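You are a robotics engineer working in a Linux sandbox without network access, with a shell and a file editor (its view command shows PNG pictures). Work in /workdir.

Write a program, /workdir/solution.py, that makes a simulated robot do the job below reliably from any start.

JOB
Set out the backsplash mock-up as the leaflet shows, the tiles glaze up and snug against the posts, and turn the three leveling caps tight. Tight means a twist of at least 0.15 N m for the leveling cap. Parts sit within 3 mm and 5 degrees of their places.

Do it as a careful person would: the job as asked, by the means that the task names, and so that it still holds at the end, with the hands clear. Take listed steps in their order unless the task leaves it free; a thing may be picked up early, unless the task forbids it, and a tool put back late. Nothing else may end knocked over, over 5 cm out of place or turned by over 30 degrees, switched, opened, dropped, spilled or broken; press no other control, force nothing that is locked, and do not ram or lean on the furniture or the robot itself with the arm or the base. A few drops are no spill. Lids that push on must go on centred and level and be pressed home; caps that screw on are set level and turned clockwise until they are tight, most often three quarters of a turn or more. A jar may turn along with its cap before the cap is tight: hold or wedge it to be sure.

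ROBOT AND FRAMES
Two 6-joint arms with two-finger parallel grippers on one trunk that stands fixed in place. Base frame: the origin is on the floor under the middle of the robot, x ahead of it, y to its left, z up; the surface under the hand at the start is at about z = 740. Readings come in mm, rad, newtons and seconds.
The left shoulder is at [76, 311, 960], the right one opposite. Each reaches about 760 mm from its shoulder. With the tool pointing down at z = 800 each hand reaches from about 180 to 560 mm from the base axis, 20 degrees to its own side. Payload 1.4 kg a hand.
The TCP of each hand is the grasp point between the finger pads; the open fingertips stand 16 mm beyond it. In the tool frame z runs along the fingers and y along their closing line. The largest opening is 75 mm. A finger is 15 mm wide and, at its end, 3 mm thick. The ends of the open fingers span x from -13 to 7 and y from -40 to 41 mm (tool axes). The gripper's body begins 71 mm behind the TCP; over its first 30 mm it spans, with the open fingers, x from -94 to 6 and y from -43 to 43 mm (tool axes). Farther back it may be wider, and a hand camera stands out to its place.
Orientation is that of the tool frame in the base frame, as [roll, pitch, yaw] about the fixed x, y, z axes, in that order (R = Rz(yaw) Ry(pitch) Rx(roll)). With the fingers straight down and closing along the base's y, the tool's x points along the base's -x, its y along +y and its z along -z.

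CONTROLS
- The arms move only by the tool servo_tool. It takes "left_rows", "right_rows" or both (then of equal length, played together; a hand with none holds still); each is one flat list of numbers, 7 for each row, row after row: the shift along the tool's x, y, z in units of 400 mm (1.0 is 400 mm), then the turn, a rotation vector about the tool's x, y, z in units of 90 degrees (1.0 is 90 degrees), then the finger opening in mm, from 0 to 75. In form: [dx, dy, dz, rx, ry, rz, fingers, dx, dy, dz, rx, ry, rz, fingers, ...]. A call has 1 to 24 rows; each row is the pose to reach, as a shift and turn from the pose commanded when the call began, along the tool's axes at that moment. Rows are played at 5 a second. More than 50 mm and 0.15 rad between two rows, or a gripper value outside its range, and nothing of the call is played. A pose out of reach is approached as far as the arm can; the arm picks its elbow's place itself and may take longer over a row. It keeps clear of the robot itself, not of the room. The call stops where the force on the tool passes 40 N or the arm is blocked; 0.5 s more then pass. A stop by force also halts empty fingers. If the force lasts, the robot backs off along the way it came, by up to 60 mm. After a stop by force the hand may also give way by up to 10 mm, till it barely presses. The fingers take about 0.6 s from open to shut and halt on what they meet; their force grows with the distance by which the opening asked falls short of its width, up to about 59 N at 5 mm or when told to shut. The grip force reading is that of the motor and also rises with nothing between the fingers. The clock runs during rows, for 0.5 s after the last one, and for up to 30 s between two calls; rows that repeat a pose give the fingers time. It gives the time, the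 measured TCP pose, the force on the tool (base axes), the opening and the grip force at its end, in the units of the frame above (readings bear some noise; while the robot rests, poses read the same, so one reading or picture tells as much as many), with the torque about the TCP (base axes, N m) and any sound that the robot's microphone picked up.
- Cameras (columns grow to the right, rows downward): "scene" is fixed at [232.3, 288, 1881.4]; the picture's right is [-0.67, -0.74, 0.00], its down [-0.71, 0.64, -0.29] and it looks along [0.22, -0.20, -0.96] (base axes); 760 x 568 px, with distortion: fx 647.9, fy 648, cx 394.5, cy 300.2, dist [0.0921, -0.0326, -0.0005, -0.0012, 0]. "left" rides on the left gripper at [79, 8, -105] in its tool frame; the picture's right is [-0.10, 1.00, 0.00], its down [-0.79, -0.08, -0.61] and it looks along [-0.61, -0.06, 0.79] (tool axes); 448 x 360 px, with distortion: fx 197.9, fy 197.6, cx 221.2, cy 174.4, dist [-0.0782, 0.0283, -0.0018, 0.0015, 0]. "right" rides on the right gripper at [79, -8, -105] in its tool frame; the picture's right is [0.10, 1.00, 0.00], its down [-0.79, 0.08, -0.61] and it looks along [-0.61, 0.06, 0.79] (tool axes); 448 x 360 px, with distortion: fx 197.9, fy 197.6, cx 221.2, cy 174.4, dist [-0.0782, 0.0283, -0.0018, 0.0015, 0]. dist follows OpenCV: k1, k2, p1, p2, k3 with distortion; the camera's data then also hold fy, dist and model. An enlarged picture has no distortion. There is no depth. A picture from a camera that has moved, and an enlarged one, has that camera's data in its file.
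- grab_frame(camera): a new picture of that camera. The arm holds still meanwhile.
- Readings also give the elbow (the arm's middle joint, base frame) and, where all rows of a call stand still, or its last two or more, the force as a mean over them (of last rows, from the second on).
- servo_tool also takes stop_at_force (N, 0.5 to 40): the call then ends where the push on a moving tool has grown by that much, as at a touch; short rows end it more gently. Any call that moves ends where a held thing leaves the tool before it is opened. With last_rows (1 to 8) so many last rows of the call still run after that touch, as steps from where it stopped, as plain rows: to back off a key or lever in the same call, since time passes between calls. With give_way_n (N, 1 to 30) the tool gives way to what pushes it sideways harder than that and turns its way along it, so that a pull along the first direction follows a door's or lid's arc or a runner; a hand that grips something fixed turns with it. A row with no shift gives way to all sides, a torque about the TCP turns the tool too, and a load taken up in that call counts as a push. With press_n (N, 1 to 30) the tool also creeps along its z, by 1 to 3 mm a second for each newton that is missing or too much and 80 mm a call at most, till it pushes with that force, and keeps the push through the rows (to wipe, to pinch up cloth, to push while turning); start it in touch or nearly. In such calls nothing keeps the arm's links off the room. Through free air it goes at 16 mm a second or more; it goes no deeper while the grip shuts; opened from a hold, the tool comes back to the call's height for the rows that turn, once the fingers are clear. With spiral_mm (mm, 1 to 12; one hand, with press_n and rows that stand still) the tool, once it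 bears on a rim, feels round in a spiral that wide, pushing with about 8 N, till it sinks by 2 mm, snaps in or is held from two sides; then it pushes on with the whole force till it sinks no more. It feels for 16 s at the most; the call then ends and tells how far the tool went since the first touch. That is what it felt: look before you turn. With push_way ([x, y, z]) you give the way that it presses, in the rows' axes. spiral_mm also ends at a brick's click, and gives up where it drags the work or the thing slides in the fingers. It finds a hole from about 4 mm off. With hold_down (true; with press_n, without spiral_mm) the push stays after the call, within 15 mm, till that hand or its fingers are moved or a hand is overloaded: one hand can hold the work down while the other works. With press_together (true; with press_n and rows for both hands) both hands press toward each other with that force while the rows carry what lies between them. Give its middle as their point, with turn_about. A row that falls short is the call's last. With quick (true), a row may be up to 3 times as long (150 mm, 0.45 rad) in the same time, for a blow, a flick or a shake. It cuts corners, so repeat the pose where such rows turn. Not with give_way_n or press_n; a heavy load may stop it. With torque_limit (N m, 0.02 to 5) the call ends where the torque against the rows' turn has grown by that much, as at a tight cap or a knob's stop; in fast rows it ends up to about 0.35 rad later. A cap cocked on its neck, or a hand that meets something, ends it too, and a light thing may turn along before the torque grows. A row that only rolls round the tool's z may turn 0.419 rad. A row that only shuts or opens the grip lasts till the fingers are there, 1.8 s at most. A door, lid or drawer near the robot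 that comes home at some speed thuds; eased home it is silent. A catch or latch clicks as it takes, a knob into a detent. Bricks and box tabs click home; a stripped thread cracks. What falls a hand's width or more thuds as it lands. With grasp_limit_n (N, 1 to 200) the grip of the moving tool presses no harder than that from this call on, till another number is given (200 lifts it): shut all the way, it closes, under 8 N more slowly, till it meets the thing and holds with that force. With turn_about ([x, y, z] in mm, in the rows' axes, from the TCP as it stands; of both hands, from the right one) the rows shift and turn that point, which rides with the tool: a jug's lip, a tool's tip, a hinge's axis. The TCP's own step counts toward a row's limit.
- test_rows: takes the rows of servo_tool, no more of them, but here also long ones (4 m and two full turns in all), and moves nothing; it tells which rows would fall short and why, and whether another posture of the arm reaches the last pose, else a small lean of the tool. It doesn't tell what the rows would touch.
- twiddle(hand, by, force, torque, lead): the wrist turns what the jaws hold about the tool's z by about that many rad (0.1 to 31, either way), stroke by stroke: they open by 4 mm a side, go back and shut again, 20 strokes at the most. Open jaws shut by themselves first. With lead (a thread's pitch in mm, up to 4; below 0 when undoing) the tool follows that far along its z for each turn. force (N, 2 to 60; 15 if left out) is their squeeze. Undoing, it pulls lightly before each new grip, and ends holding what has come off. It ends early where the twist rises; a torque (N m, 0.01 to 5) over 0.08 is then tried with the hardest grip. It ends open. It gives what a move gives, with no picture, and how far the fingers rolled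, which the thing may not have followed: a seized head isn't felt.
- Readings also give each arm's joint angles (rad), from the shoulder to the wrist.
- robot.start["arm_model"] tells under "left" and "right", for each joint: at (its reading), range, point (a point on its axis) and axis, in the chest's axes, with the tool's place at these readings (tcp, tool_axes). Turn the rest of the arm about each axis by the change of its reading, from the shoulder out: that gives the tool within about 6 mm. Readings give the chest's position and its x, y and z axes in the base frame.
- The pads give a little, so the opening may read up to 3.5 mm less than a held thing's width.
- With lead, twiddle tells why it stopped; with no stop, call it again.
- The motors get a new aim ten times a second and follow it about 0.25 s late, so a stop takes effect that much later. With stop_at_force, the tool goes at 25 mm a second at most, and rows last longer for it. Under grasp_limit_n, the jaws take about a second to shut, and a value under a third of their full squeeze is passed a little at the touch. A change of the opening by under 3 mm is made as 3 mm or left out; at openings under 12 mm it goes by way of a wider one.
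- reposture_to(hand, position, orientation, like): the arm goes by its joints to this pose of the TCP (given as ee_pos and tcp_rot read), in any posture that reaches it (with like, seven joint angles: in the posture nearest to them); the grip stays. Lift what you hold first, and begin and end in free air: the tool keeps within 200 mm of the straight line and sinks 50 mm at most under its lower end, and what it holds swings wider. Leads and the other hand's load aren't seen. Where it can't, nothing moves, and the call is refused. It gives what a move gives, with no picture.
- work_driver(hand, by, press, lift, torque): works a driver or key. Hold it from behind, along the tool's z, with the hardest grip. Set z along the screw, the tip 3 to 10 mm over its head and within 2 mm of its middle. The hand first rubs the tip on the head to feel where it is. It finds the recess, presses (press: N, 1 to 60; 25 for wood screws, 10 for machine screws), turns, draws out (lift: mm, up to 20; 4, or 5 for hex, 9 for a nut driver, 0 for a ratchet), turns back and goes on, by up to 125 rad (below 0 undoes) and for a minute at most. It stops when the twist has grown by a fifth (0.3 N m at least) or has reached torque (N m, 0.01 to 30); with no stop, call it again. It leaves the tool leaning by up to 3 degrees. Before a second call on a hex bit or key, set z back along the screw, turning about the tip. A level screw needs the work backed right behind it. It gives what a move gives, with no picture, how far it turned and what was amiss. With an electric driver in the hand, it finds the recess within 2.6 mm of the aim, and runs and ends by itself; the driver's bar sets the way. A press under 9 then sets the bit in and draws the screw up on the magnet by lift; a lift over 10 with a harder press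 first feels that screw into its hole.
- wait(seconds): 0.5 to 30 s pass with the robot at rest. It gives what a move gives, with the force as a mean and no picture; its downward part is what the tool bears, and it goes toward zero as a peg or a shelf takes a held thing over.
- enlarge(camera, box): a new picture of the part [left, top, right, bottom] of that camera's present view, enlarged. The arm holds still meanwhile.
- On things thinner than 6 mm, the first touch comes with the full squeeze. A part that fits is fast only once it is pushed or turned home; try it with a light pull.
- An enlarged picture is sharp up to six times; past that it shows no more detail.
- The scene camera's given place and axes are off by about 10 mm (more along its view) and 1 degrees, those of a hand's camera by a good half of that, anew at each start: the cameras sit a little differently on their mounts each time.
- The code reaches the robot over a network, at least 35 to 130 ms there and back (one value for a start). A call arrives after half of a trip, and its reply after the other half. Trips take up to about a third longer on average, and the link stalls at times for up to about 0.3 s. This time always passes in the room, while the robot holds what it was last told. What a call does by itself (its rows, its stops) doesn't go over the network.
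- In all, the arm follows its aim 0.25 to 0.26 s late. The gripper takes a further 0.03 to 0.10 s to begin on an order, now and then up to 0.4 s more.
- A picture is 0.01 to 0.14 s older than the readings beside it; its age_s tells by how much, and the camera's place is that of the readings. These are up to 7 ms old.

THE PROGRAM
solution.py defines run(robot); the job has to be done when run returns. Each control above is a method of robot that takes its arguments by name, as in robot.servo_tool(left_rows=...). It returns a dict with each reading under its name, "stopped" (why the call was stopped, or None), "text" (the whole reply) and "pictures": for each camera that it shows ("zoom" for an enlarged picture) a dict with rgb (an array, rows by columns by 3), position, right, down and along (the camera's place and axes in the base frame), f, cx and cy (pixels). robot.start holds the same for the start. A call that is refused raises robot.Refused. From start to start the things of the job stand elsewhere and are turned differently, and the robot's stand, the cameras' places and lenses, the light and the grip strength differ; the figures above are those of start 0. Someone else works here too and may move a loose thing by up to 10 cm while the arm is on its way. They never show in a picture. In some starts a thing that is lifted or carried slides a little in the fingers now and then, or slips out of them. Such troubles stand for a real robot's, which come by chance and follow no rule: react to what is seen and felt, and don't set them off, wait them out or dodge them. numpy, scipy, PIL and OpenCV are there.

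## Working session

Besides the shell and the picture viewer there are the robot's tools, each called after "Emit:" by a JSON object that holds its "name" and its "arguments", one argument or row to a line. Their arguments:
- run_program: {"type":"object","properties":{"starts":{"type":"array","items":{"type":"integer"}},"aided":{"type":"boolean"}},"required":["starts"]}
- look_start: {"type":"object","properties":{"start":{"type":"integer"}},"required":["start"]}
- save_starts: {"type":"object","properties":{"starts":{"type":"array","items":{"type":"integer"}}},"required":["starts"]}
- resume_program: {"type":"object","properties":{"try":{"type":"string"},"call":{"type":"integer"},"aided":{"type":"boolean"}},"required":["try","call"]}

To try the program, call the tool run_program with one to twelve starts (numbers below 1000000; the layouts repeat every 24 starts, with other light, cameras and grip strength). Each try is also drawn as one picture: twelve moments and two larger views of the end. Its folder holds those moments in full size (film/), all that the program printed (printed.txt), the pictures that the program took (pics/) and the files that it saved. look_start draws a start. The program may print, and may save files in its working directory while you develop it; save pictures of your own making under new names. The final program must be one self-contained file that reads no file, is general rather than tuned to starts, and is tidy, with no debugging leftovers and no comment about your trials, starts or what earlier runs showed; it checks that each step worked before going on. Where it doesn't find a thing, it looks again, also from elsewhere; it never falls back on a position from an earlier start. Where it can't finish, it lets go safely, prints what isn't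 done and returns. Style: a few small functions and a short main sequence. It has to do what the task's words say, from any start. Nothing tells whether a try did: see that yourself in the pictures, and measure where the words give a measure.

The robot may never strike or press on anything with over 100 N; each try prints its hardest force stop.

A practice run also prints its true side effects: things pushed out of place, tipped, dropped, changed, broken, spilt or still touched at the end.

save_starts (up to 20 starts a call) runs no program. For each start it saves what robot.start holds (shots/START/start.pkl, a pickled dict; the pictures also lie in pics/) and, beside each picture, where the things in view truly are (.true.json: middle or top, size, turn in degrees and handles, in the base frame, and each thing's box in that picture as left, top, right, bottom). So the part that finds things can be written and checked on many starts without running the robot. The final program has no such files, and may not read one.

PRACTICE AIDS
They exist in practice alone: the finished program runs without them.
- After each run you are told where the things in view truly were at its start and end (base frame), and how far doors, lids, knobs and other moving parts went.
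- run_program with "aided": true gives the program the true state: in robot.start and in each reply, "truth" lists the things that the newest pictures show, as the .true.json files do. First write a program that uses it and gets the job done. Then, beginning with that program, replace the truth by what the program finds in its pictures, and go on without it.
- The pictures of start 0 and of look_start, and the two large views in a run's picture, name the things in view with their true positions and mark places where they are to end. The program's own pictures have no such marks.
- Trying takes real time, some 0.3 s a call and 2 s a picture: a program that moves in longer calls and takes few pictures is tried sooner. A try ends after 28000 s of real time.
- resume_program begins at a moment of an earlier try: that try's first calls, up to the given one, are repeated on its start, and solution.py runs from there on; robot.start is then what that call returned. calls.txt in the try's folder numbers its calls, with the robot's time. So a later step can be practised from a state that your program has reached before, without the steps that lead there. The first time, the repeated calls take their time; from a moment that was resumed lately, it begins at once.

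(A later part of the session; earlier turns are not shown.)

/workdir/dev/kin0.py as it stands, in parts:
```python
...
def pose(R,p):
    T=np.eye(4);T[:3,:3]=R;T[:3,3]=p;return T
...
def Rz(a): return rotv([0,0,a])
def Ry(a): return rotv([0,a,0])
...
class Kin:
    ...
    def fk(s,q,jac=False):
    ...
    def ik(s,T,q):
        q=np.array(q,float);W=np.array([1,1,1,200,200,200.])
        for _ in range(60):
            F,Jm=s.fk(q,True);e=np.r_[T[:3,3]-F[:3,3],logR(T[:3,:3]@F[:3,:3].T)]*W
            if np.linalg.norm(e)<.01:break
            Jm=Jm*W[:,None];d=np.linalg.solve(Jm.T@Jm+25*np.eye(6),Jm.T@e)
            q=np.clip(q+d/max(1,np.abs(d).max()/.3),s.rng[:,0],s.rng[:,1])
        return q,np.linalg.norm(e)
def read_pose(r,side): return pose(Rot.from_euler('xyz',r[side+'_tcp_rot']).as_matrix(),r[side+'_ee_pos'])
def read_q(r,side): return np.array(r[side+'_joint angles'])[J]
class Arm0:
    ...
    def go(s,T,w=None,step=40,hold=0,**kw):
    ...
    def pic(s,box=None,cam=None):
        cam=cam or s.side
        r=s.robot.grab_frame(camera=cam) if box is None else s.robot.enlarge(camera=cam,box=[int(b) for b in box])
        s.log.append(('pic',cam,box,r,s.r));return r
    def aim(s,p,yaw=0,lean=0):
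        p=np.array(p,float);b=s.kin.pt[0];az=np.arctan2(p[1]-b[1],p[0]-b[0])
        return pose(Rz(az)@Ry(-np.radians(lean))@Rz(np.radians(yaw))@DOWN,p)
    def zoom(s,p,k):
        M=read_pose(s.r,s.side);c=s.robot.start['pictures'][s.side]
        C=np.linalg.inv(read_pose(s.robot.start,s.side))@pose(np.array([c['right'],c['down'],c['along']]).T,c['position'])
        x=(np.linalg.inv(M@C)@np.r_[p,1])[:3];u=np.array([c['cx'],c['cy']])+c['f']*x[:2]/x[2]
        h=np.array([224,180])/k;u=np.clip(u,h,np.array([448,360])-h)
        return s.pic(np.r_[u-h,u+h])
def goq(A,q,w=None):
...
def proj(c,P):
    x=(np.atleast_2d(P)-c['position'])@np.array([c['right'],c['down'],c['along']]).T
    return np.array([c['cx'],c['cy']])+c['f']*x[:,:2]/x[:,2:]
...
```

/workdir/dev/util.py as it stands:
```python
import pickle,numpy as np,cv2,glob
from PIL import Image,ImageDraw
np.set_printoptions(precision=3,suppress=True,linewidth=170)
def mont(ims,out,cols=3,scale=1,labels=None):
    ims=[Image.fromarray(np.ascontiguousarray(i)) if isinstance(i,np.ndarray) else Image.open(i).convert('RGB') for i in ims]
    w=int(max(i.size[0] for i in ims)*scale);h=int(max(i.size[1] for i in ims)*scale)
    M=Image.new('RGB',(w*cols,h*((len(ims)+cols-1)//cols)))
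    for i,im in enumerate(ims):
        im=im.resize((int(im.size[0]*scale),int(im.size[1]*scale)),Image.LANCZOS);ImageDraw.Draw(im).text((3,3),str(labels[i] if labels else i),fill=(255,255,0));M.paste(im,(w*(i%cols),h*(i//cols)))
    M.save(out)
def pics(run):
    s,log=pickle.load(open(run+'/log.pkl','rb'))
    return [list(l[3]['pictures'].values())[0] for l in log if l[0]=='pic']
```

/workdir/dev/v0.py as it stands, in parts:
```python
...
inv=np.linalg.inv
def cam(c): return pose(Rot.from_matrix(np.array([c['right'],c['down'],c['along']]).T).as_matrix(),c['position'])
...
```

```bash
cd /workdir/dev; cat > m4.py <<'EOF'
from v0 import *
import collections
run=sorted(glob.glob('../runs/*'))[-1];print(run)
st,log=pickle.load(open(run+'/log.pkl','rb'));K=Kin(st,'right');G=collections.OrderedDict();prev=None
for l in log:
    if l[0]!='play':continue
    M=read_pose(l[3],'right');q=K.ik(M,l[2][-1])[0]
    G.setdefault(l[1],[]).append(np.r_[M[:3,3]-K.fk(l[2][-1])[:3,3],np.degrees(q-l[2][-1])])
for k,v in G.items():
    v=np.array(v)
    if k[0]!='pulse':print(k,'mean',v.mean(0).round(2),'sd',v.std(0).round(2))
for j in range(6):
    print(j,[(a,np.concatenate([np.array(G[('pulse',j,a,s)])[:,3+j] for s in(1,-1)]).round(2).tolist()) for a in (1.0,1.3,1.6,2.0,2.5,3.2)])
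EOF
python3 m4.py
```

```text
../runs/007_start0
('ramp', 1, 3) mean [ 2.21 -0.79  5.48 -0.36 -0.75  0.06 -0.07 -0.44 -0.38] sd [0.89 1.01 1.35 0.13 0.25 0.35 0.25 0.11 0.13]
('ramp', 3, 3) mean [ 1.43 -0.96  3.35 -0.34 -0.72  0.51 -0.47 -0.5  -0.48] sd [0.61 0.59 0.84 0.06 0.21 0.22 0.13 0.12 0.06]
('ramp', 8, 3) mean [ 1.04 -1.    3.7  -0.34 -0.7   0.36 -0.18 -0.58 -0.55] sd [0.67 0.69 0.48 0.08 0.16 0.31 0.19 0.16 0.18]
('ramp', 1, 5) mean [ 0.58 -0.64  3.85 -0.21 -0.95  0.82 -0.67 -0.37 -0.3 ] sd [0.9  0.82 1.39 0.12 0.25 0.44 0.38 0.15 0.2 ]
('ramp', 3, 5) mean [ 1.36 -1.26  3.21 -0.39 -0.69  0.47 -0.36 -0.6  -0.59] sd [0.83 0.86 0.57 0.13 0.18 0.29 0.28 0.16 0.19]
('ramp', 8, 5) mean [ 0.76 -1.07  3.74 -0.33 -0.82  0.56 -0.34 -0.59 -0.5 ] sd [0.56 0.63 0.62 0.07 0.18 0.31 0.26 0.13 0.12]
('ramp', 16, 5) mean [ 0.57 -1.27  3.4  -0.32 -0.87  0.74 -0.48 -0.54 -0.53] sd [0.57 0.4  0.46 0.08 0.14 0.24 0.24 0.12 0.14]
('dither', 1, 3, 0, 16) mean [-0.54 -0.98 -1.39 -0.09  0.14  0.03  0.14 -0.09 -0.03] sd [0.7  0.54 0.86 0.07 0.13 0.23 0.21 0.06 0.1 ]
('dither', 1, 2, 0.5, 20) mean [-0.43 -0.93 -2.22 -0.09  0.24  0.04  0.03 -0.06  0.  ] sd [0.39 0.61 0.6  0.07 0.09 0.17 0.2  0.07 0.09]
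('dither', 2, 2, 0.6, 10) mean [-0.21 -1.21 -1.25 -0.09  0.11  0.07  0.05  0.04 -0.04] sd [0.65 0.83 1.13 0.05 0.16 0.27 0.19 0.11 0.06]
('dither', 1, 4, 0, 22) mean [-0.29 -1.08 -1.15 -0.12  0.06  0.11  0.02 -0.1  -0.08] sd [0.57 0.53 1.2  0.07 0.2  0.2  0.23 0.08 0.09]
('dither', 2, 1.6, 0.8, 10) mean [-0.44 -1.27 -1.78 -0.11  0.06  0.28 -0.13 -0.07 -0.18] sd [0.69 1.   1.23 0.1  0.18 0.22 0.15 0.1  0.15]
0 [(1.0, [-0.06, 0.03, 0.08, -0.0]), (1.3, [-0.04, -0.05, 0.01, -0.1]), (1.6, [-0.06, -0.02, -0.23, 0.05]), (2.0, [-0.02, -0.11, -0.17, -0.23]), (2.5, [-0.05, 0.12, -0.12, -0.26]), (3.2, [-0.02, -0.01, -0.21, -0.48])]
1 [(1.0, [0.01, -0.08, 0.06, -0.05]), (1.3, [0.14, 0.04, 0.03, 0.0]), (1.6, [0.51, 0.18, -0.12, -0.04]), (2.0, [0.58, 0.36, -0.14, -0.13]), (2.5, [0.62, 0.57, -0.78, -0.76]), (3.2, [1.43, 1.12, -1.35, -1.18])]
2 [(1.0, [0.51, 0.12, -0.6, -0.25]), (1.3, [0.15, 0.09, -0.02, -0.22]), (1.6, [0.0, 0.07, -0.41, 0.0]), (2.0, [0.69, 0.38, 0.08, -0.22]), (2.5, [0.3, 0.72, -0.2, -0.7]), (3.2, [0.84, 1.22, -0.11, -0.05])]
3 [(1.0, [0.28, 0.3, -0.22, 0.24]), (1.3, [0.11, 0.18, -0.2, -0.03]), (1.6, [-0.05, 0.07, 0.01, -0.17]), (2.0, [-0.03, 0.15, -0.17, 0.07]), (2.5, [0.71, 0.52, -0.13, -0.46]), (3.2, [0.26, 0.39, -0.49, -0.45])]
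4 [(1.0, [0.02, -0.0, -0.08, -0.08]), (1.3, [0.09, 0.07, -0.17, -0.16]), (1.6, [0.03, 0.13, -0.12, -0.1]), (2.0, [0.31, 0.26, -0.24, -0.36]), (2.5, [0.27, 0.36, -0.4, -0.44]), (3.2, [0.23, 0.26, -0.28, -0.53])]
5 [(1.0, [0.18, 0.09, -0.16, -0.17]), (1.3, [0.2, 0.03, -0.17, -0.2]), (1.6, [0.2, 0.21, -0.31, -0.25]), (2.0, [0.24, 0.28, -0.41, -0.33]), (2.5, [0.35, 0.52, -0.58, -0.44]), (3.2, [0.45, 0.59, -0.53, -0.55])]
```

```bash
cd /workdir/dev; cat > m5.py <<'EOF'
from v0 import *
st,log=pickle.load(open('../runs/007_start0/log.pkl','rb'));K=Kin(st,'right')
L=[l for l in log if l[0]=='play']
D=np.array([np.r_[np.degrees(K.ik(read_pose(l[3],'right'),l[2][-1])[0]-read_q(l[3],'right')),read_pose(l[3],'right')[:3,3]-K.fk(read_q(l[3],'right'))[:3,3]] for l in L])
print(D.mean(0),D.std(0))
P=[l for l in L if l[1][0]=='pulse']
for a,b in list(zip(P,P[1:]))[::1][24:72:2]+list(zip(P,P[1:]))[120:132]:
    print(b[1],np.round((read_q(b[3],'right')-read_q(a[3],'right'))*1000),np.array(b[3]['right_ee_pos'])-a[3]['right_ee_pos'],np.round((np.array(b[3]['right_tcp_rot'])-a[3]['right_tcp_rot'])*1000))
# still left arm over a long run
st,log=pickle.load(open('../runs/006_start0/log.pkl','rb'))
X=np.array([l[4]['left_ee_pos']+l[4]['left_tcp_rot']+l[4]['left_joint angles'] for l in log if l[0]=='go' and l[1]=='right'][3:60]);print(X.std(0)*1000);print(X[::8])
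for l in [l for l in log if l[0]=='pic'][:6]:
    c=l[3]['pictures']['zoom'];print((inv(read_pose(l[4],l[1]))@cam(c))[:3,3],c['position'],c['right'])
EOF
python3 m5.py
```

```text
[-0.012  0.019 -0.026 -0.005 -0.009 -0.042  0.168  0.    -0.009] [0.039 0.053 0.074 0.076 0.055 0.05  0.268 0.309 0.357]
('pulse', 1, 1.0, 1) [ 0. -1.  5. -7.  0.  0.] [ 0.2 -0.6 -0.5] [ 1.  2. -1.]
('pulse', 1, 1.0, -1) [0. 0. 0. 2. 0. 0.] [-0.1 -0.7  0.2] [-1. -1.  0.]
('pulse', 1, 1.3, 1) [1. 2. 2. 3. 0. 0.] [-1.5 -0.6 -1.7] [-5. -3.  0.]
('pulse', 1, 1.3, -1) [ 0.  0.  0. -3.  0.  0.] [0.5 0.1 0.2] [ 2.  1. -1.]
('pulse', 1, 1.6, 1) [ 0.  3.  3. -2.  2.  0.] [-0.3 -0.7 -1.5] [-2. -4.  0.]
('pulse', 1, 1.6, -1) [0. 0. 0. 2. 0. 0.] [-0.5  0.2  0. ] [-1.  0.  0.]
('pulse', 1, 2.0, 1) [-1.  7.  3. -4.  0.  0.] [-0.5 -1.1 -3.8] [-5. -3. -1.]
('pulse', 1, 2.0, -1) [ 0. -2.  0. -3.  0.  0.] [0.7 0.5 1.1] [4. 3. 0.]
('pulse', 1, 2.5, 1) [-2. 10.  2.  2. -2.  0.] [-1.6 -1.6 -4.7] [-10.  -9.  -2.]
('pulse', 1, 2.5, -1) [  2. -12.   7.  -4.   0.   0.] [-0.4  0.7  3.6] [8. 6. 2.]
('pulse', 1, 3.2, 1) [-3. 20.  5. -7. -2.  0.] [-1.5 -2.1 -9. ] [-12. -11.  -5.]
('pulse', 1, 3.2, -1) [  0. -21.  14.  -5.  -1.   0.] [-1.  -0.4  5.2] [7. 8. 2.]
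('pulse', 2, 1.0, 1) [0. 0. 4. 1. 1. 0.] [-1.6 -0.5 -1. ] [-4. -5.  0.]
('pulse', 2, 1.0, -1) [ 0. -2. -7.  2.  0.  1.] [1.2 1.  1.6] [3. 4. 2.]
('pulse', 2, 1.3, 1) [0. 0. 0. 0. 1. 1.] [-0.1 -0.2 -0.2] [ 2. -2.  0.]
('pulse', 2, 1.3, -1) [ 0.  0. -3.  2.  0.  0.] [1.  0.1 1.5] [2. 2. 0.]
('pulse', 2, 1.6, 1) [-2.  2.  0.  4.  0. -1.] [-0.8 -1.2 -0.5] [-4. -3. -1.]
('pulse', 2, 1.6, -1) [-2.  0.  1. -1. -1.  0.] [ 0.1 -0.1 -0.2] [0. 0. 0.]
('pulse', 2, 2.0, 1) [ 4. -2.  5.  2.  1.  1.] [-2.5  0.7 -1.2] [-3. -3.  1.]
('pulse', 2, 2.0, -1) [ 2.  0. -5. -1.  0. -1.] [1.7 1.2 1.3] [5. 5. 2.]
('pulse', 2, 2.5, 1) [ 0.  0. 11.  1.  0.  0.] [-3.8 -2.7 -3. ] [-11.  -8.  -2.]
('pulse', 2, 2.5, -1) [ -1.   2. -10.   4.   0.   0.] [2.3 1.2 2.4] [3. 4. 0.]
('pulse', 2, 3.2, 1) [-1. -2. 21. -5.  0.  0.] [-4.9 -3.8 -5.4] [-12. -11.  -1.]
('pulse', 2, 3.2, -1) [1. 0. 0. 0. 0. 0.] [-0.5  0.5 -0.1] [ 0. -2.  0.]
('pulse', 5, 1.0, 1) [-2.  0.  0.  0.  0.  4.] [ 0.2 -0.5  0.2] [ 0.  2. -3.]
('pulse', 5, 1.0, -1) [ 0.  0.  0.  0.  0. -4.] [ 0.4 -0.2 -0.1] [0. 0. 2.]
('pulse', 5, 1.0, -1) [ 0.  0.  0.  0.  0. -3.] [ 0.2  0.  -0.1] [ 0. -2.  3.]
('pulse', 5, 1.3, 1) [0. 2. 0. 0. 0. 3.] [-0.5  0.5 -0.1] [ 0.  0. -2.]
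('pulse', 5, 1.3, 1) [ 2. -2.  0.  0.  0.  0.] [-0.2  0.3  0.2] [0. 2. 0.]
('pulse', 5, 1.3, -1) [-2.  0.  0.  0.  0. -3.] [ 0.4 -0.5 -0.1] [ 1. -2.  2.]
('pulse', 5, 1.3, -1) [-2.  0.  0.  0.  0. -4.] [ 0.3 -0.6  0.1] [0. 0. 2.]
('pulse', 5, 1.6, 1) [2. 0. 0. 0. 0. 5.] [-0.3  0.2  0. ] [-1.  0. -3.]
('pulse', 5, 1.6, 1) [0. 2. 0. 0. 0. 4.] [-0.1 -0.1 -0.1] [-1.  0. -4.]
('pulse', 5, 1.6, -1) [-2.  0.  0.  0.  2. -7.] [ 0.4 -0.3  0. ] [2. 0. 5.]
('pulse', 5, 1.6, -1) [ 0. -2.  0.  0.  0. -2.] [ 0.2 -0.1  0.1] [-1. -2.  4.]
('pulse', 5, 2.0, 1) [ 0.  2.  0.  0. -2.  4.] [-0.2  0.1 -0.1] [ 0.  2. -4.]
[ 78.654 238.145 142.203   1.487   1.311   1.391   1.025   1.508   0.      1.655   0.449   1.189   0.899]
[[ 200.4    480.8   1027.4      3.134    0.23    -2.253   -0.904   -0.19     0.       1.792    1.307    1.574   -0.016]
 [ 200.1    480.5   1027.1      3.134    0.23    -2.251   -0.906   -0.192    0.       1.796    1.307    1.574   -0.016]
 [ 200.4    480.1   1026.9      3.136    0.232   -2.251   -0.906   -0.194    0.       1.798    1.306    1.573   -0.014]
 [ 200.3    480.1   1026.8      3.136    0.232   -2.25    -0.906   -0.194    0.       1.798    1.306    1.573   -0.014]
 [ 200.4    480.    1026.9      3.138    0.232   -2.25    -0.906   -0.195    0.       1.798    1.306    1.571   -0.014]
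 [ 200.4    480.    1026.9      3.138    0.232   -2.25    -0.906   -0.195    0.       1.798    1.306    1.571   -0.014]
 [ 200.4    480.    1026.9      3.138    0.234   -2.25    -0.906   -0.195    0.       1.799    1.306    1.571   -0.014]
 [ 200.4    480.    1026.9      3.138    0.234   -2.248   -0.908   -0.195    0.       1.799    1.306    1.571   -0.014]]
[  78.975   -7.347 -105.485] [342.7 -34.4 981.1] [0.756 0.507 0.414]
[  79.107   -7.912 -105.442] [ 344.1  -62.7 1015.4] [-0.744  0.668 -0.013]
[  79.165   -7.535 -105.715] [ 356.2  -74.7 1000.7] [0.798 0.465 0.383]
[  79.211   -7.514 -105.696] [275.4 -42.9 999.3] [0.424 0.895 0.136]
[  78.939   -7.497 -105.477] [335.   31.7 978.2] [0.798 0.595 0.096]
[  79.179   -8.071 -105.585] [354.4 -96.8 928.5] [-0.609  0.792 -0.029]
```

```bash
cd /workdir/dev
cat > e5.py <<'EOF'
def run(robot):
    log=[]
    A=Arm0(robot,'right',log);c=robot.start['pictures']['scene'];q=np.array([0,0.5,1.5,1,1.57,0])
    def sz(p,k,off=(0,0)):
        u=proj(c,np.array(p,float))[0]+off;h=np.array([380,284])/k;u=np.clip(u,h,np.array([760,568])-h);A.pic(np.r_[u-h,u+h],'scene')
    for p in ([266,-288,752],[732,-482,752],[359,-487,757],[468,-224,775],[408,-285,765],[640,-424,745],[520,-370,755]): sz(p,6)
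    P=np.array([380,-330,900.]);d=P-c['position'];d/=np.linalg.norm(d)
    z=np.array([0,0,-1.]);z-=d*(z@d);z/=np.linalg.norm(z)
    R1=np.array([np.cross(d,z),d,z]).T
    for R in (R1,R1@Rz(np.pi/2)):
        goq(A,A.kin.ik(pose(R,P),q)[0],w=75);sz(P+[0,0,50],2);sz(P,5)
        A.go(A.cmd,w=0,hold=3);sz(P,6)
    A.go(A.aim([400,-200,900],lean=20),w=75)
    post=np.array([468,-224,775.])
    for yaw,lean,dz in((0,30,45),(-80,-30,50),(70,-30,50),(60,25,45)):
        T=A.aim(post,yaw=yaw);T[:3,:3]=T[:3,:3]@Ry(-np.radians(lean));T[:3,3]+=[0,0,dz]
        if lean<0:T[:3,3]-=T[:3,0]*55
        qq,e=A.kin.ik(T,q);print(e,T[:3,:3]@[-.61,0,.79]);goq(A,qq);A.pic([0,0,448,360]);A.zoom(post,4)
    A.go(A.aim([400,-200,950],lean=20));goq(A,np.array([-0.9,-0.2,1.8,1.3,1.57,0]))
    A.pic([0,0,760,568],'scene')
    pickle.dump((robot.start,log),open('log.pkl','wb'))
EOF
cat kin0.py e5.py > ../solution.py
```

```text
(no output)
```

Emit:
{"name": "run_program", "arguments": {
  "starts": [26]
}}

```text
start 26: the program ran to its end; ended at 29 s after 33 calls; force stops 0; side effects: none; picture: runs/008_start26/film.png
truly, at the start (base frame, mm): tile mock-up board middle [468.0, -120.0, 769.0], turned -90.0 degrees; cream half tile middle [557.0, -482.0, 745.0], turned -92.0 degrees; teal subway tile middle [311.0, 109.0, 745.0], turned 104.0 degrees; teal subway tile middle [474.0, 283.0, 745.0], turned 130.0 degrees; cream half tile middle [457.0, -454.0, 745.0], turned -92.0 degrees; teal subway tile middle [604.0, 217.0, 745.0], turned 57.0 degrees; cream subway tile middle [460.0, 145.0, 745.0], turned -119.0 degrees; teal subway tile middle [280.0, 292.0, 745.0], turned 140.0 degrees; joint spacer middle [266.0, -288.0, 752.0], turned 54.0 degrees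; joint spacer middle [732.0, -482.0, 752.0], turned -59.0 degrees; edge trim middle [636.0, -259.0, 745.0], turned -96.0 degrees; leveling cap middle [250.0, -224.0, 757.0], turned 5.0 degrees; leveling cap middle [283.0, -368.0, 757.0], turned 31.0 degrees; leveling cap middle [359.0, -487.0, 757.0], turned -165.0 degrees
truly, at the end (base frame, mm): tile mock-up board middle [468.0, -120.0, 769.0], turned -90.0 degrees; cream half tile middle [557.0, -482.0, 745.0], turned -92.0 degrees; teal subway tile middle [311.0, 109.0, 745.0], turned 104.0 degrees; teal subway tile middle [474.0, 283.0, 745.0], turned 130.0 degrees; cream half tile middle [457.0, -454.0, 745.0], turned -92.0 degrees; teal subway tile middle [604.0, 217.0, 745.0], turned 57.0 degrees; cream subway tile middle [460.0, 145.0, 745.0], turned -119.0 degrees; teal subway tile middle [280.0, 292.0, 745.0], turned 140.0 degrees; joint spacer middle [266.0, -288.0, 752.0], turned 54.0 degrees; joint spacer middle [732.0, -482.0, 752.0], turned -59.0 degrees; edge trim middle [636.0, -259.0, 745.0], turned -96.0 degrees; leveling cap middle [250.0, -224.0, 757.0], turned 5.0 degrees; leveling cap middle [283.0, -368.0, 757.0], turned 31.0 degrees; leveling cap middle [359.0, -487.0, 757.0], turned -165.0 degrees
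right q [0.049 0.445 1.636 1.126 1.9   0.201] dq [ 0.197 -0.709  0.972  0.014 -0.459  0.198] [376.1, -327.2, 900.5] None
right t 3.9 cmd [ 380. -330.  900.] err [-2.8  2.8 -0.1] [ 0.344  0.067 -0.013] dq [ 0.197 -0.537  0.743 -0.1   -0.344  0.312] fk [-0.038 -0.664  0.044] F [-4.1, 0.7, -1.4] None
right q [-0.052  0.24   1.856  1.076  1.905  1.665] dq [ 0.192  0.622 -0.233  0.446 -0.337 -0.1  ] [379.4, -327.2, 897.7] None
right t 9.0 cmd [ 380.    -330.     900.001] err [-0.2    2.2   -2.801] [0.271 0.541 0.064] dq [ 0.192  0.565 -0.061  0.159 -0.222  0.129] fk [-0.519 -0.431  0.051] F [0.7, 0.4, -1.3] None
right t 12.7 cmd [ 400. -200.  900.] err [-3.  -3.3  0.4] [-0.338  0.085 -0.629] dq [-0.174 -0.641  0.654  0.302  0.408  0.283] fk [-0.497  0.155 -0.087] F [-4.1, -1.2, -0.4] None
3.640786257467779e-05 [ 0.908  0.169 -0.379]
right q [0.184 0.431 2.016 0.171 1.571 0.   ] dq [ 0.042 -0.796 -0.219  0.1    0.178 -0.118] [471.0, -224.1, 826.1] None
0.002452077015922465 [ 0.047 -0.125 -0.989]
right q [-0.174  1.121  1.03   1.275  1.126  0.973] dq [ 0.272 -1.208  0.961 -0.884  0.714 -0.189] [485.7, -268.5, 800.6] None
0.0021002040126043057 [ 0.022  0.131 -0.989]
right q [ 0.508  1.308  0.661  1.519  1.973 -0.827] dq [-0.114 -0.89   0.639 -4.501 -0.61   0.454] [488.4, -168.8, 793.9] None
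0.006233886556901 [ 0.295  0.836 -0.458]
right q [ 0.118  0.576  1.728  0.634  1.182 -1.073] dq [ 0.201  0.95  -0.819  0.712  0.684  0.274] [467.8, -224.4, 816.2] None
right t 26.4 cmd [ 400. -200.  950.] err [-0.9  0.1 -6.2] [-0.041  0.828  0.122] dq [-0.117  0.647  0.642 -0.515 -0.223 -0.118] fk [-0.058 -0.555 -0.459] F [-4.0, -1.8, -2.6] None
right q [-0.9  -0.2   1.8   1.3   1.57  0.  ] dq [ 0.286  0.286 -0.115 -0.458  0.229  0.172] [204.5, -481.2, 1027.6] None
```

```bash
cd /workdir/dev; python3 -c "
from util import *
run=sorted(glob.glob('../runs/*'))[-1];print(run)
P=pics(run)
mont([p['rgb'] for p in P[:7]+P[-1:]],'/tmp/a.png',3,.85)
mont([p['rgb'] for p in P[7:13]],'/tmp/b.png',3,.85)
mont([p['rgb'] for p in P[13:21]],'/tmp/c.png',4,1)"
```

```text
../runs/008_start26
```

View /tmp/a.png

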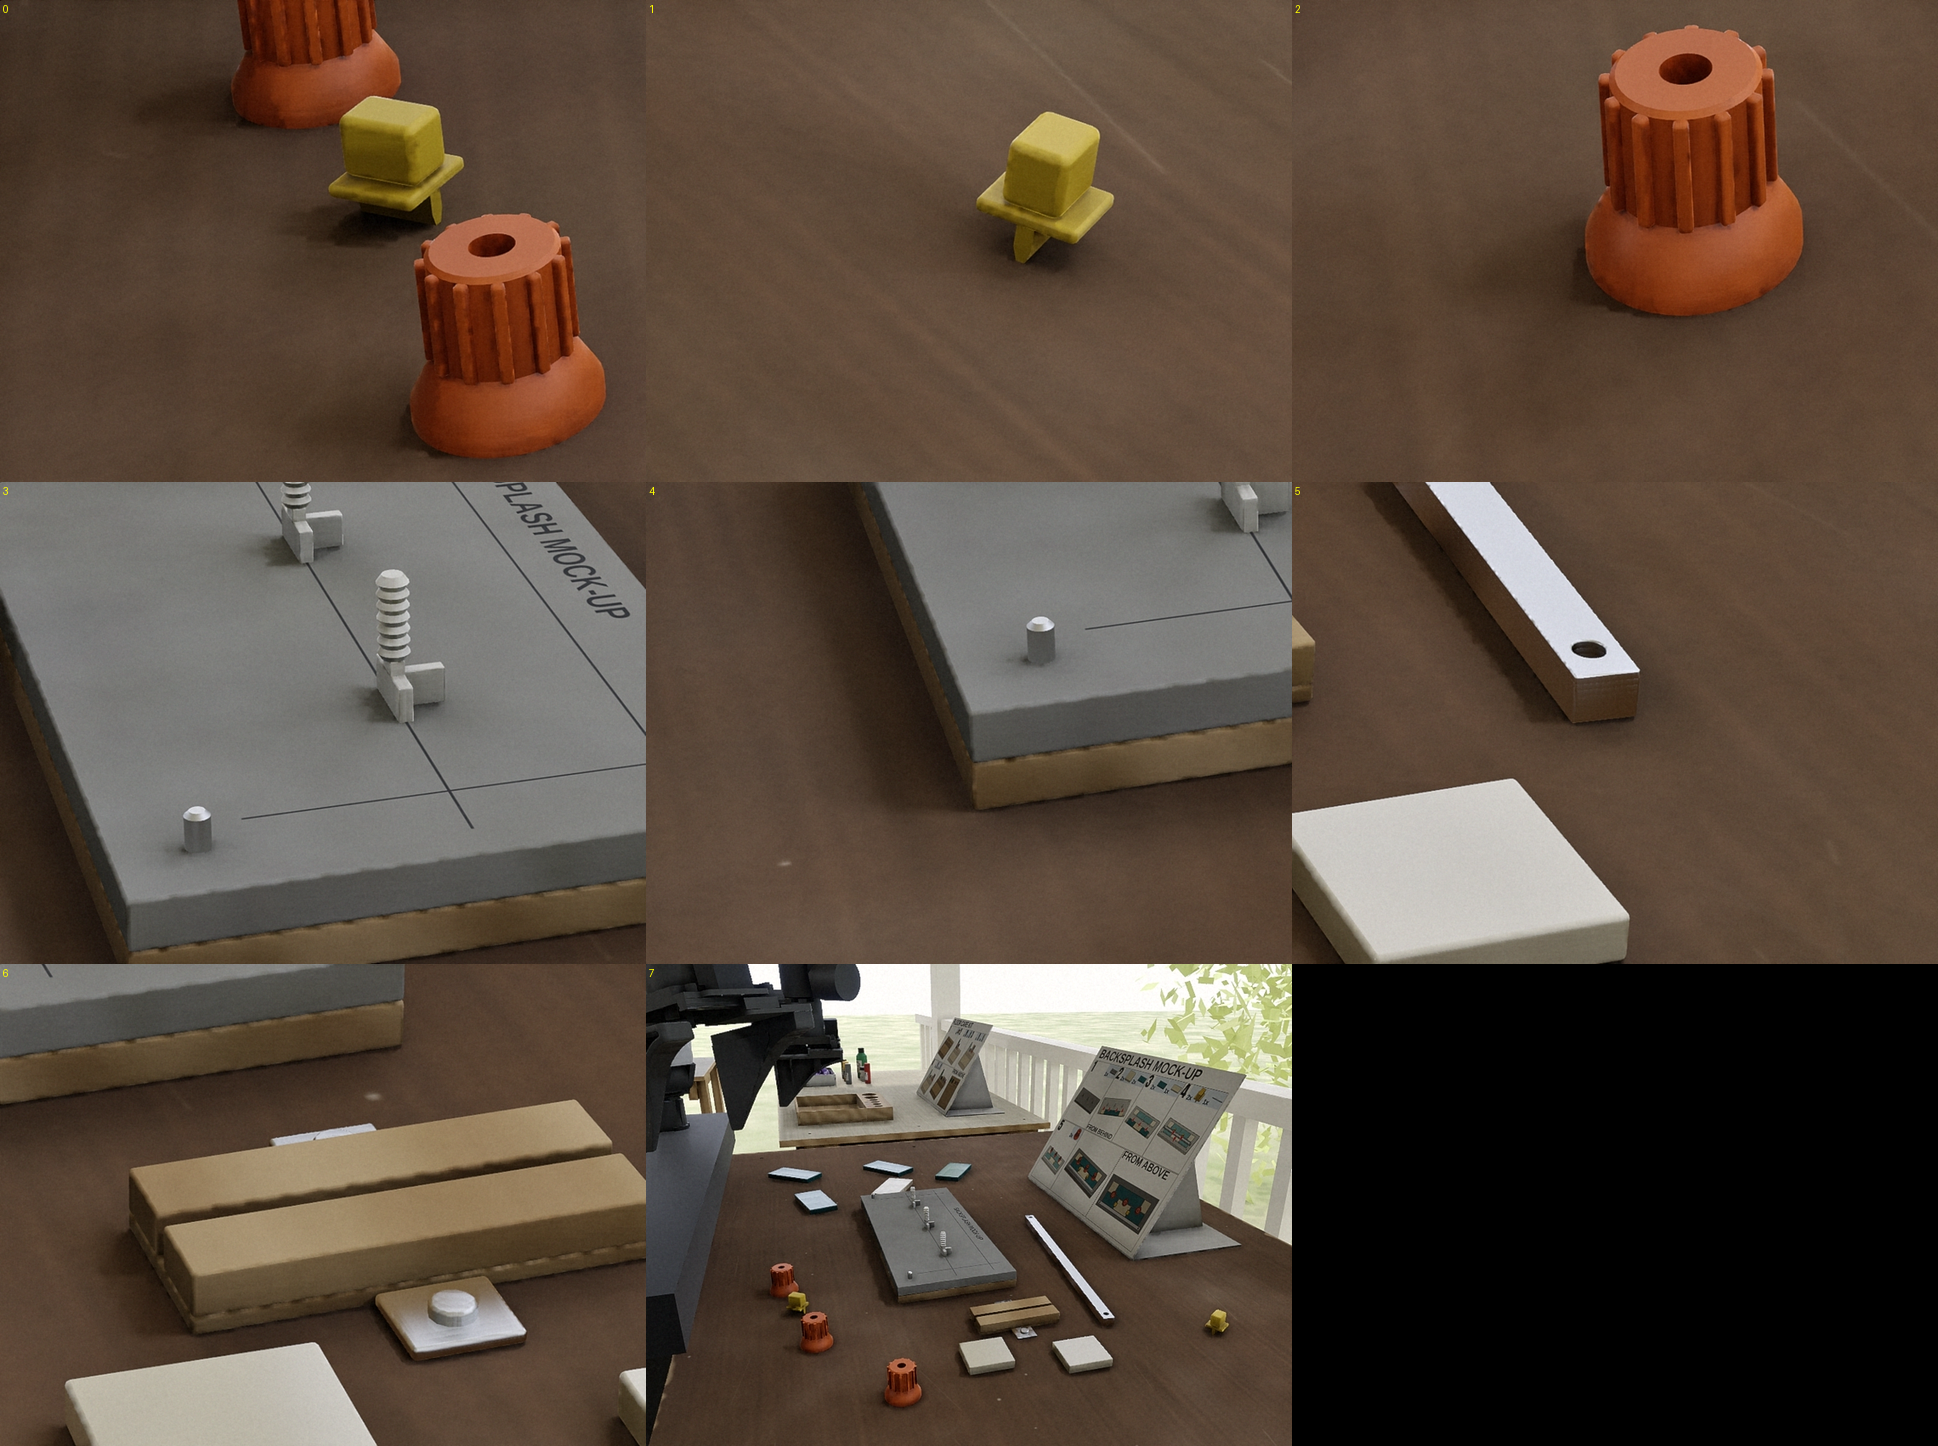

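View /tmp/b.png

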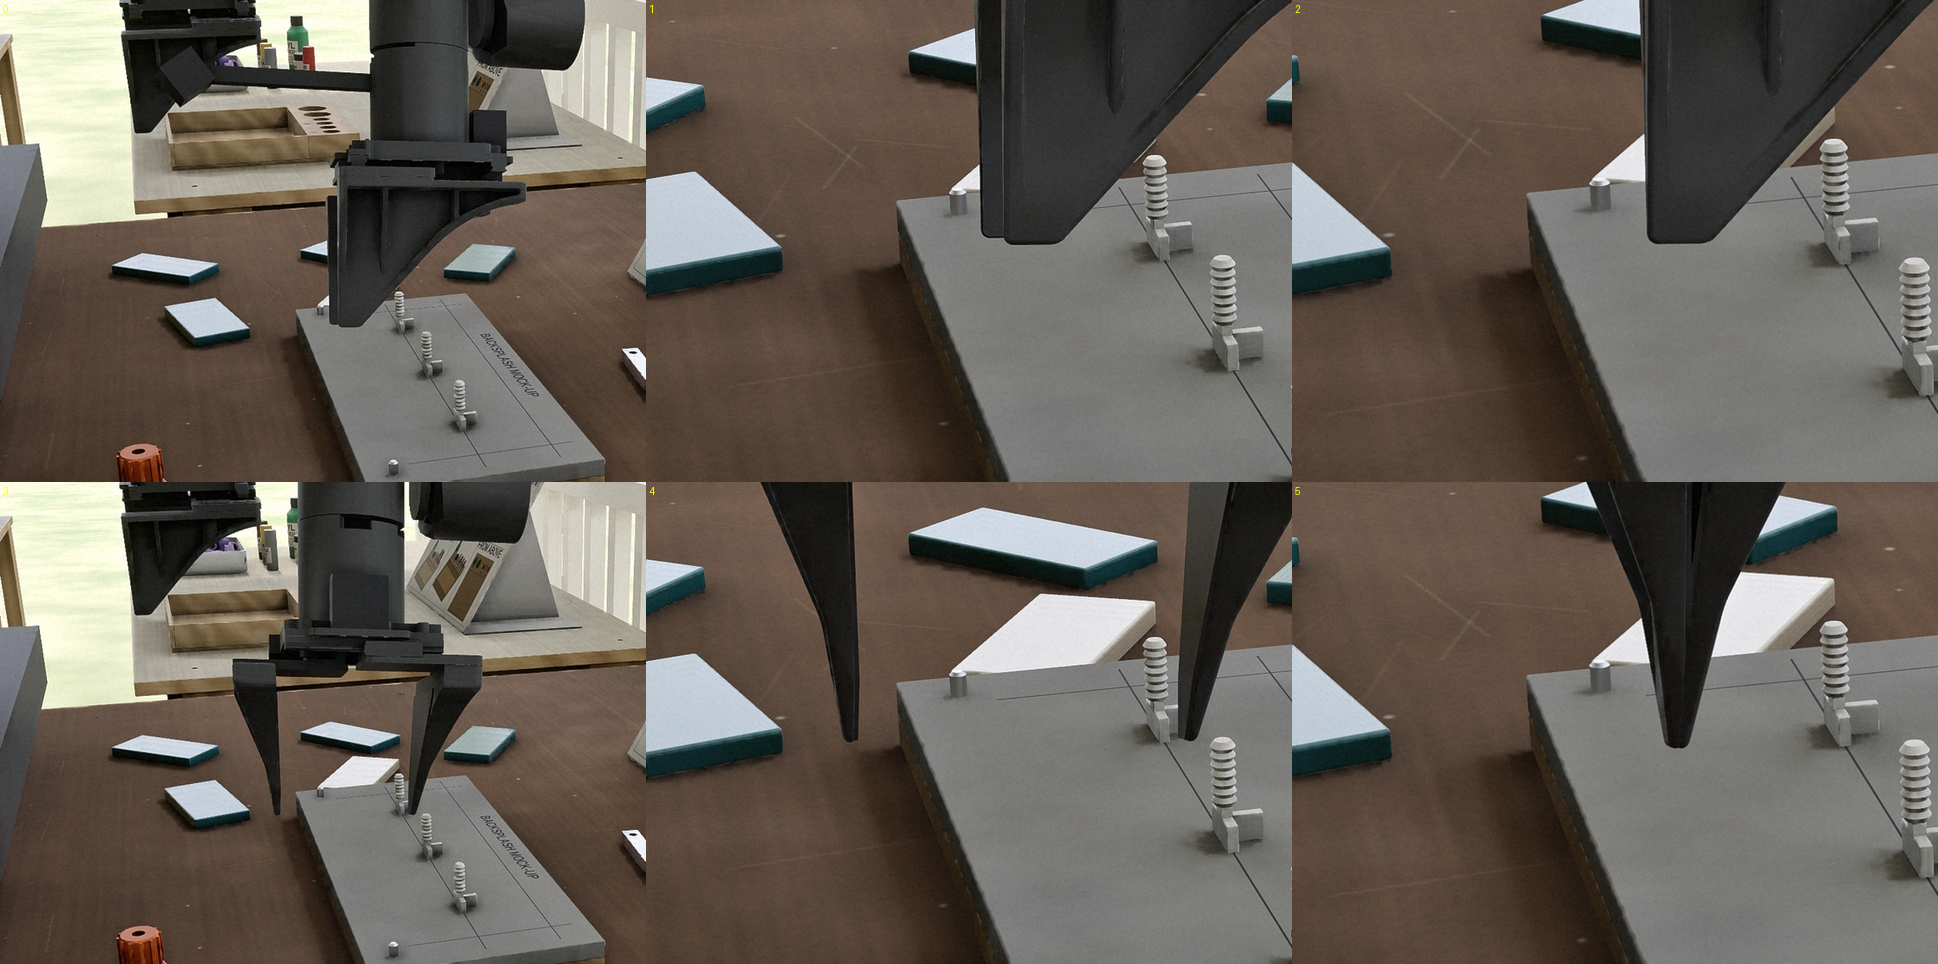

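View /tmp/c.png

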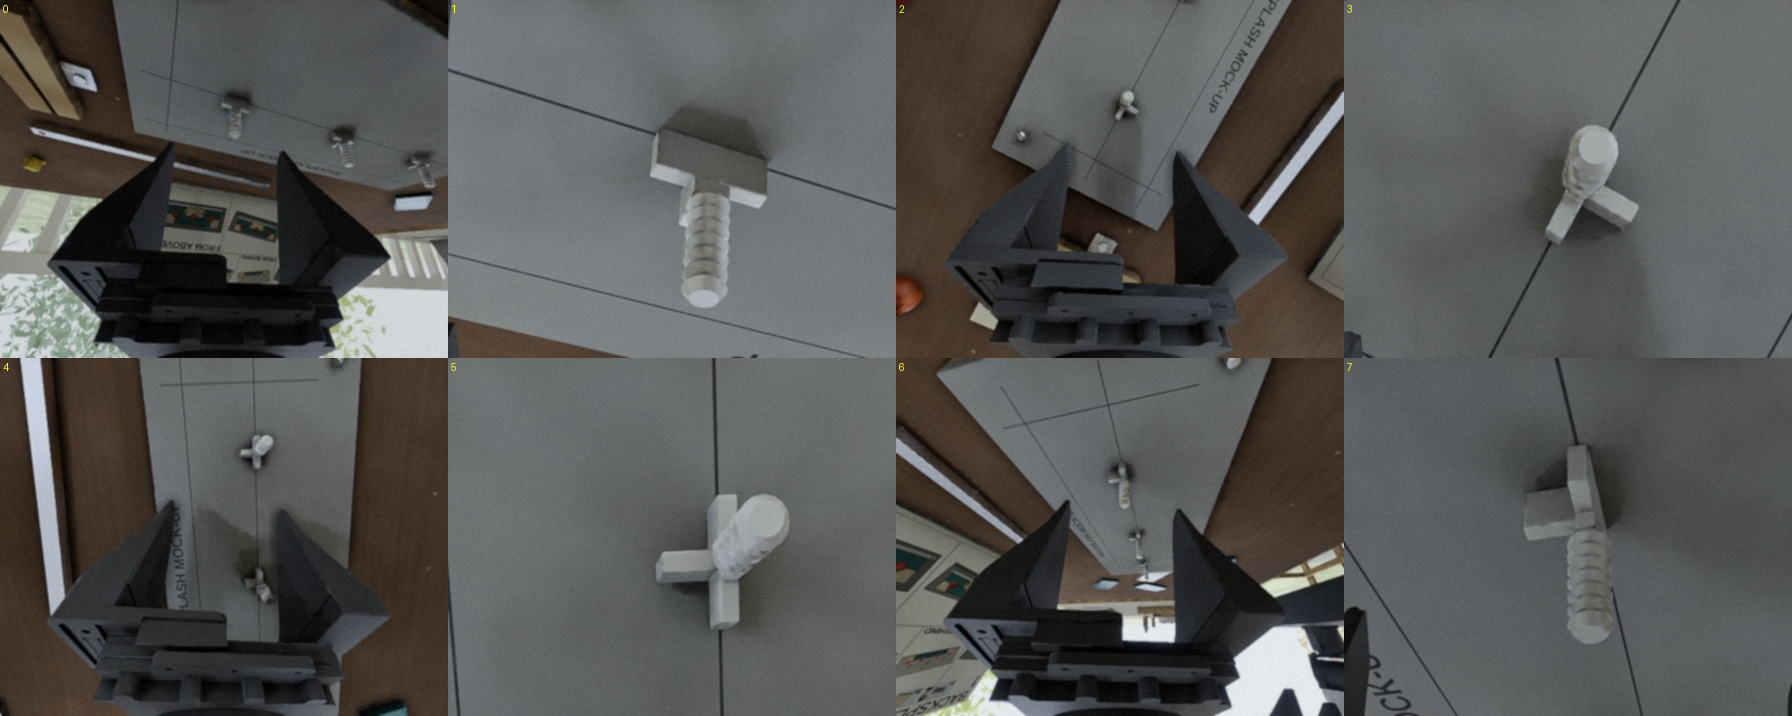

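```bash
cd /workdir; ls; ls dev runs
```

```text
dev
pics
runs
shots
solution.py
start0
dev:
cal_006_start0.pkl
cal_006_start25.pkl
e1.py
e2.py
e3.py
e4.py
e5.py
kin0.py
m1.py
m2.py
m3.py
m4.py
m5.py
mont.py
util.py
v0.py

runs:
002_start0
004_start0
005_start0
005_start10
005_start3
006_start0
006_start25
007_start0
008_start26
```

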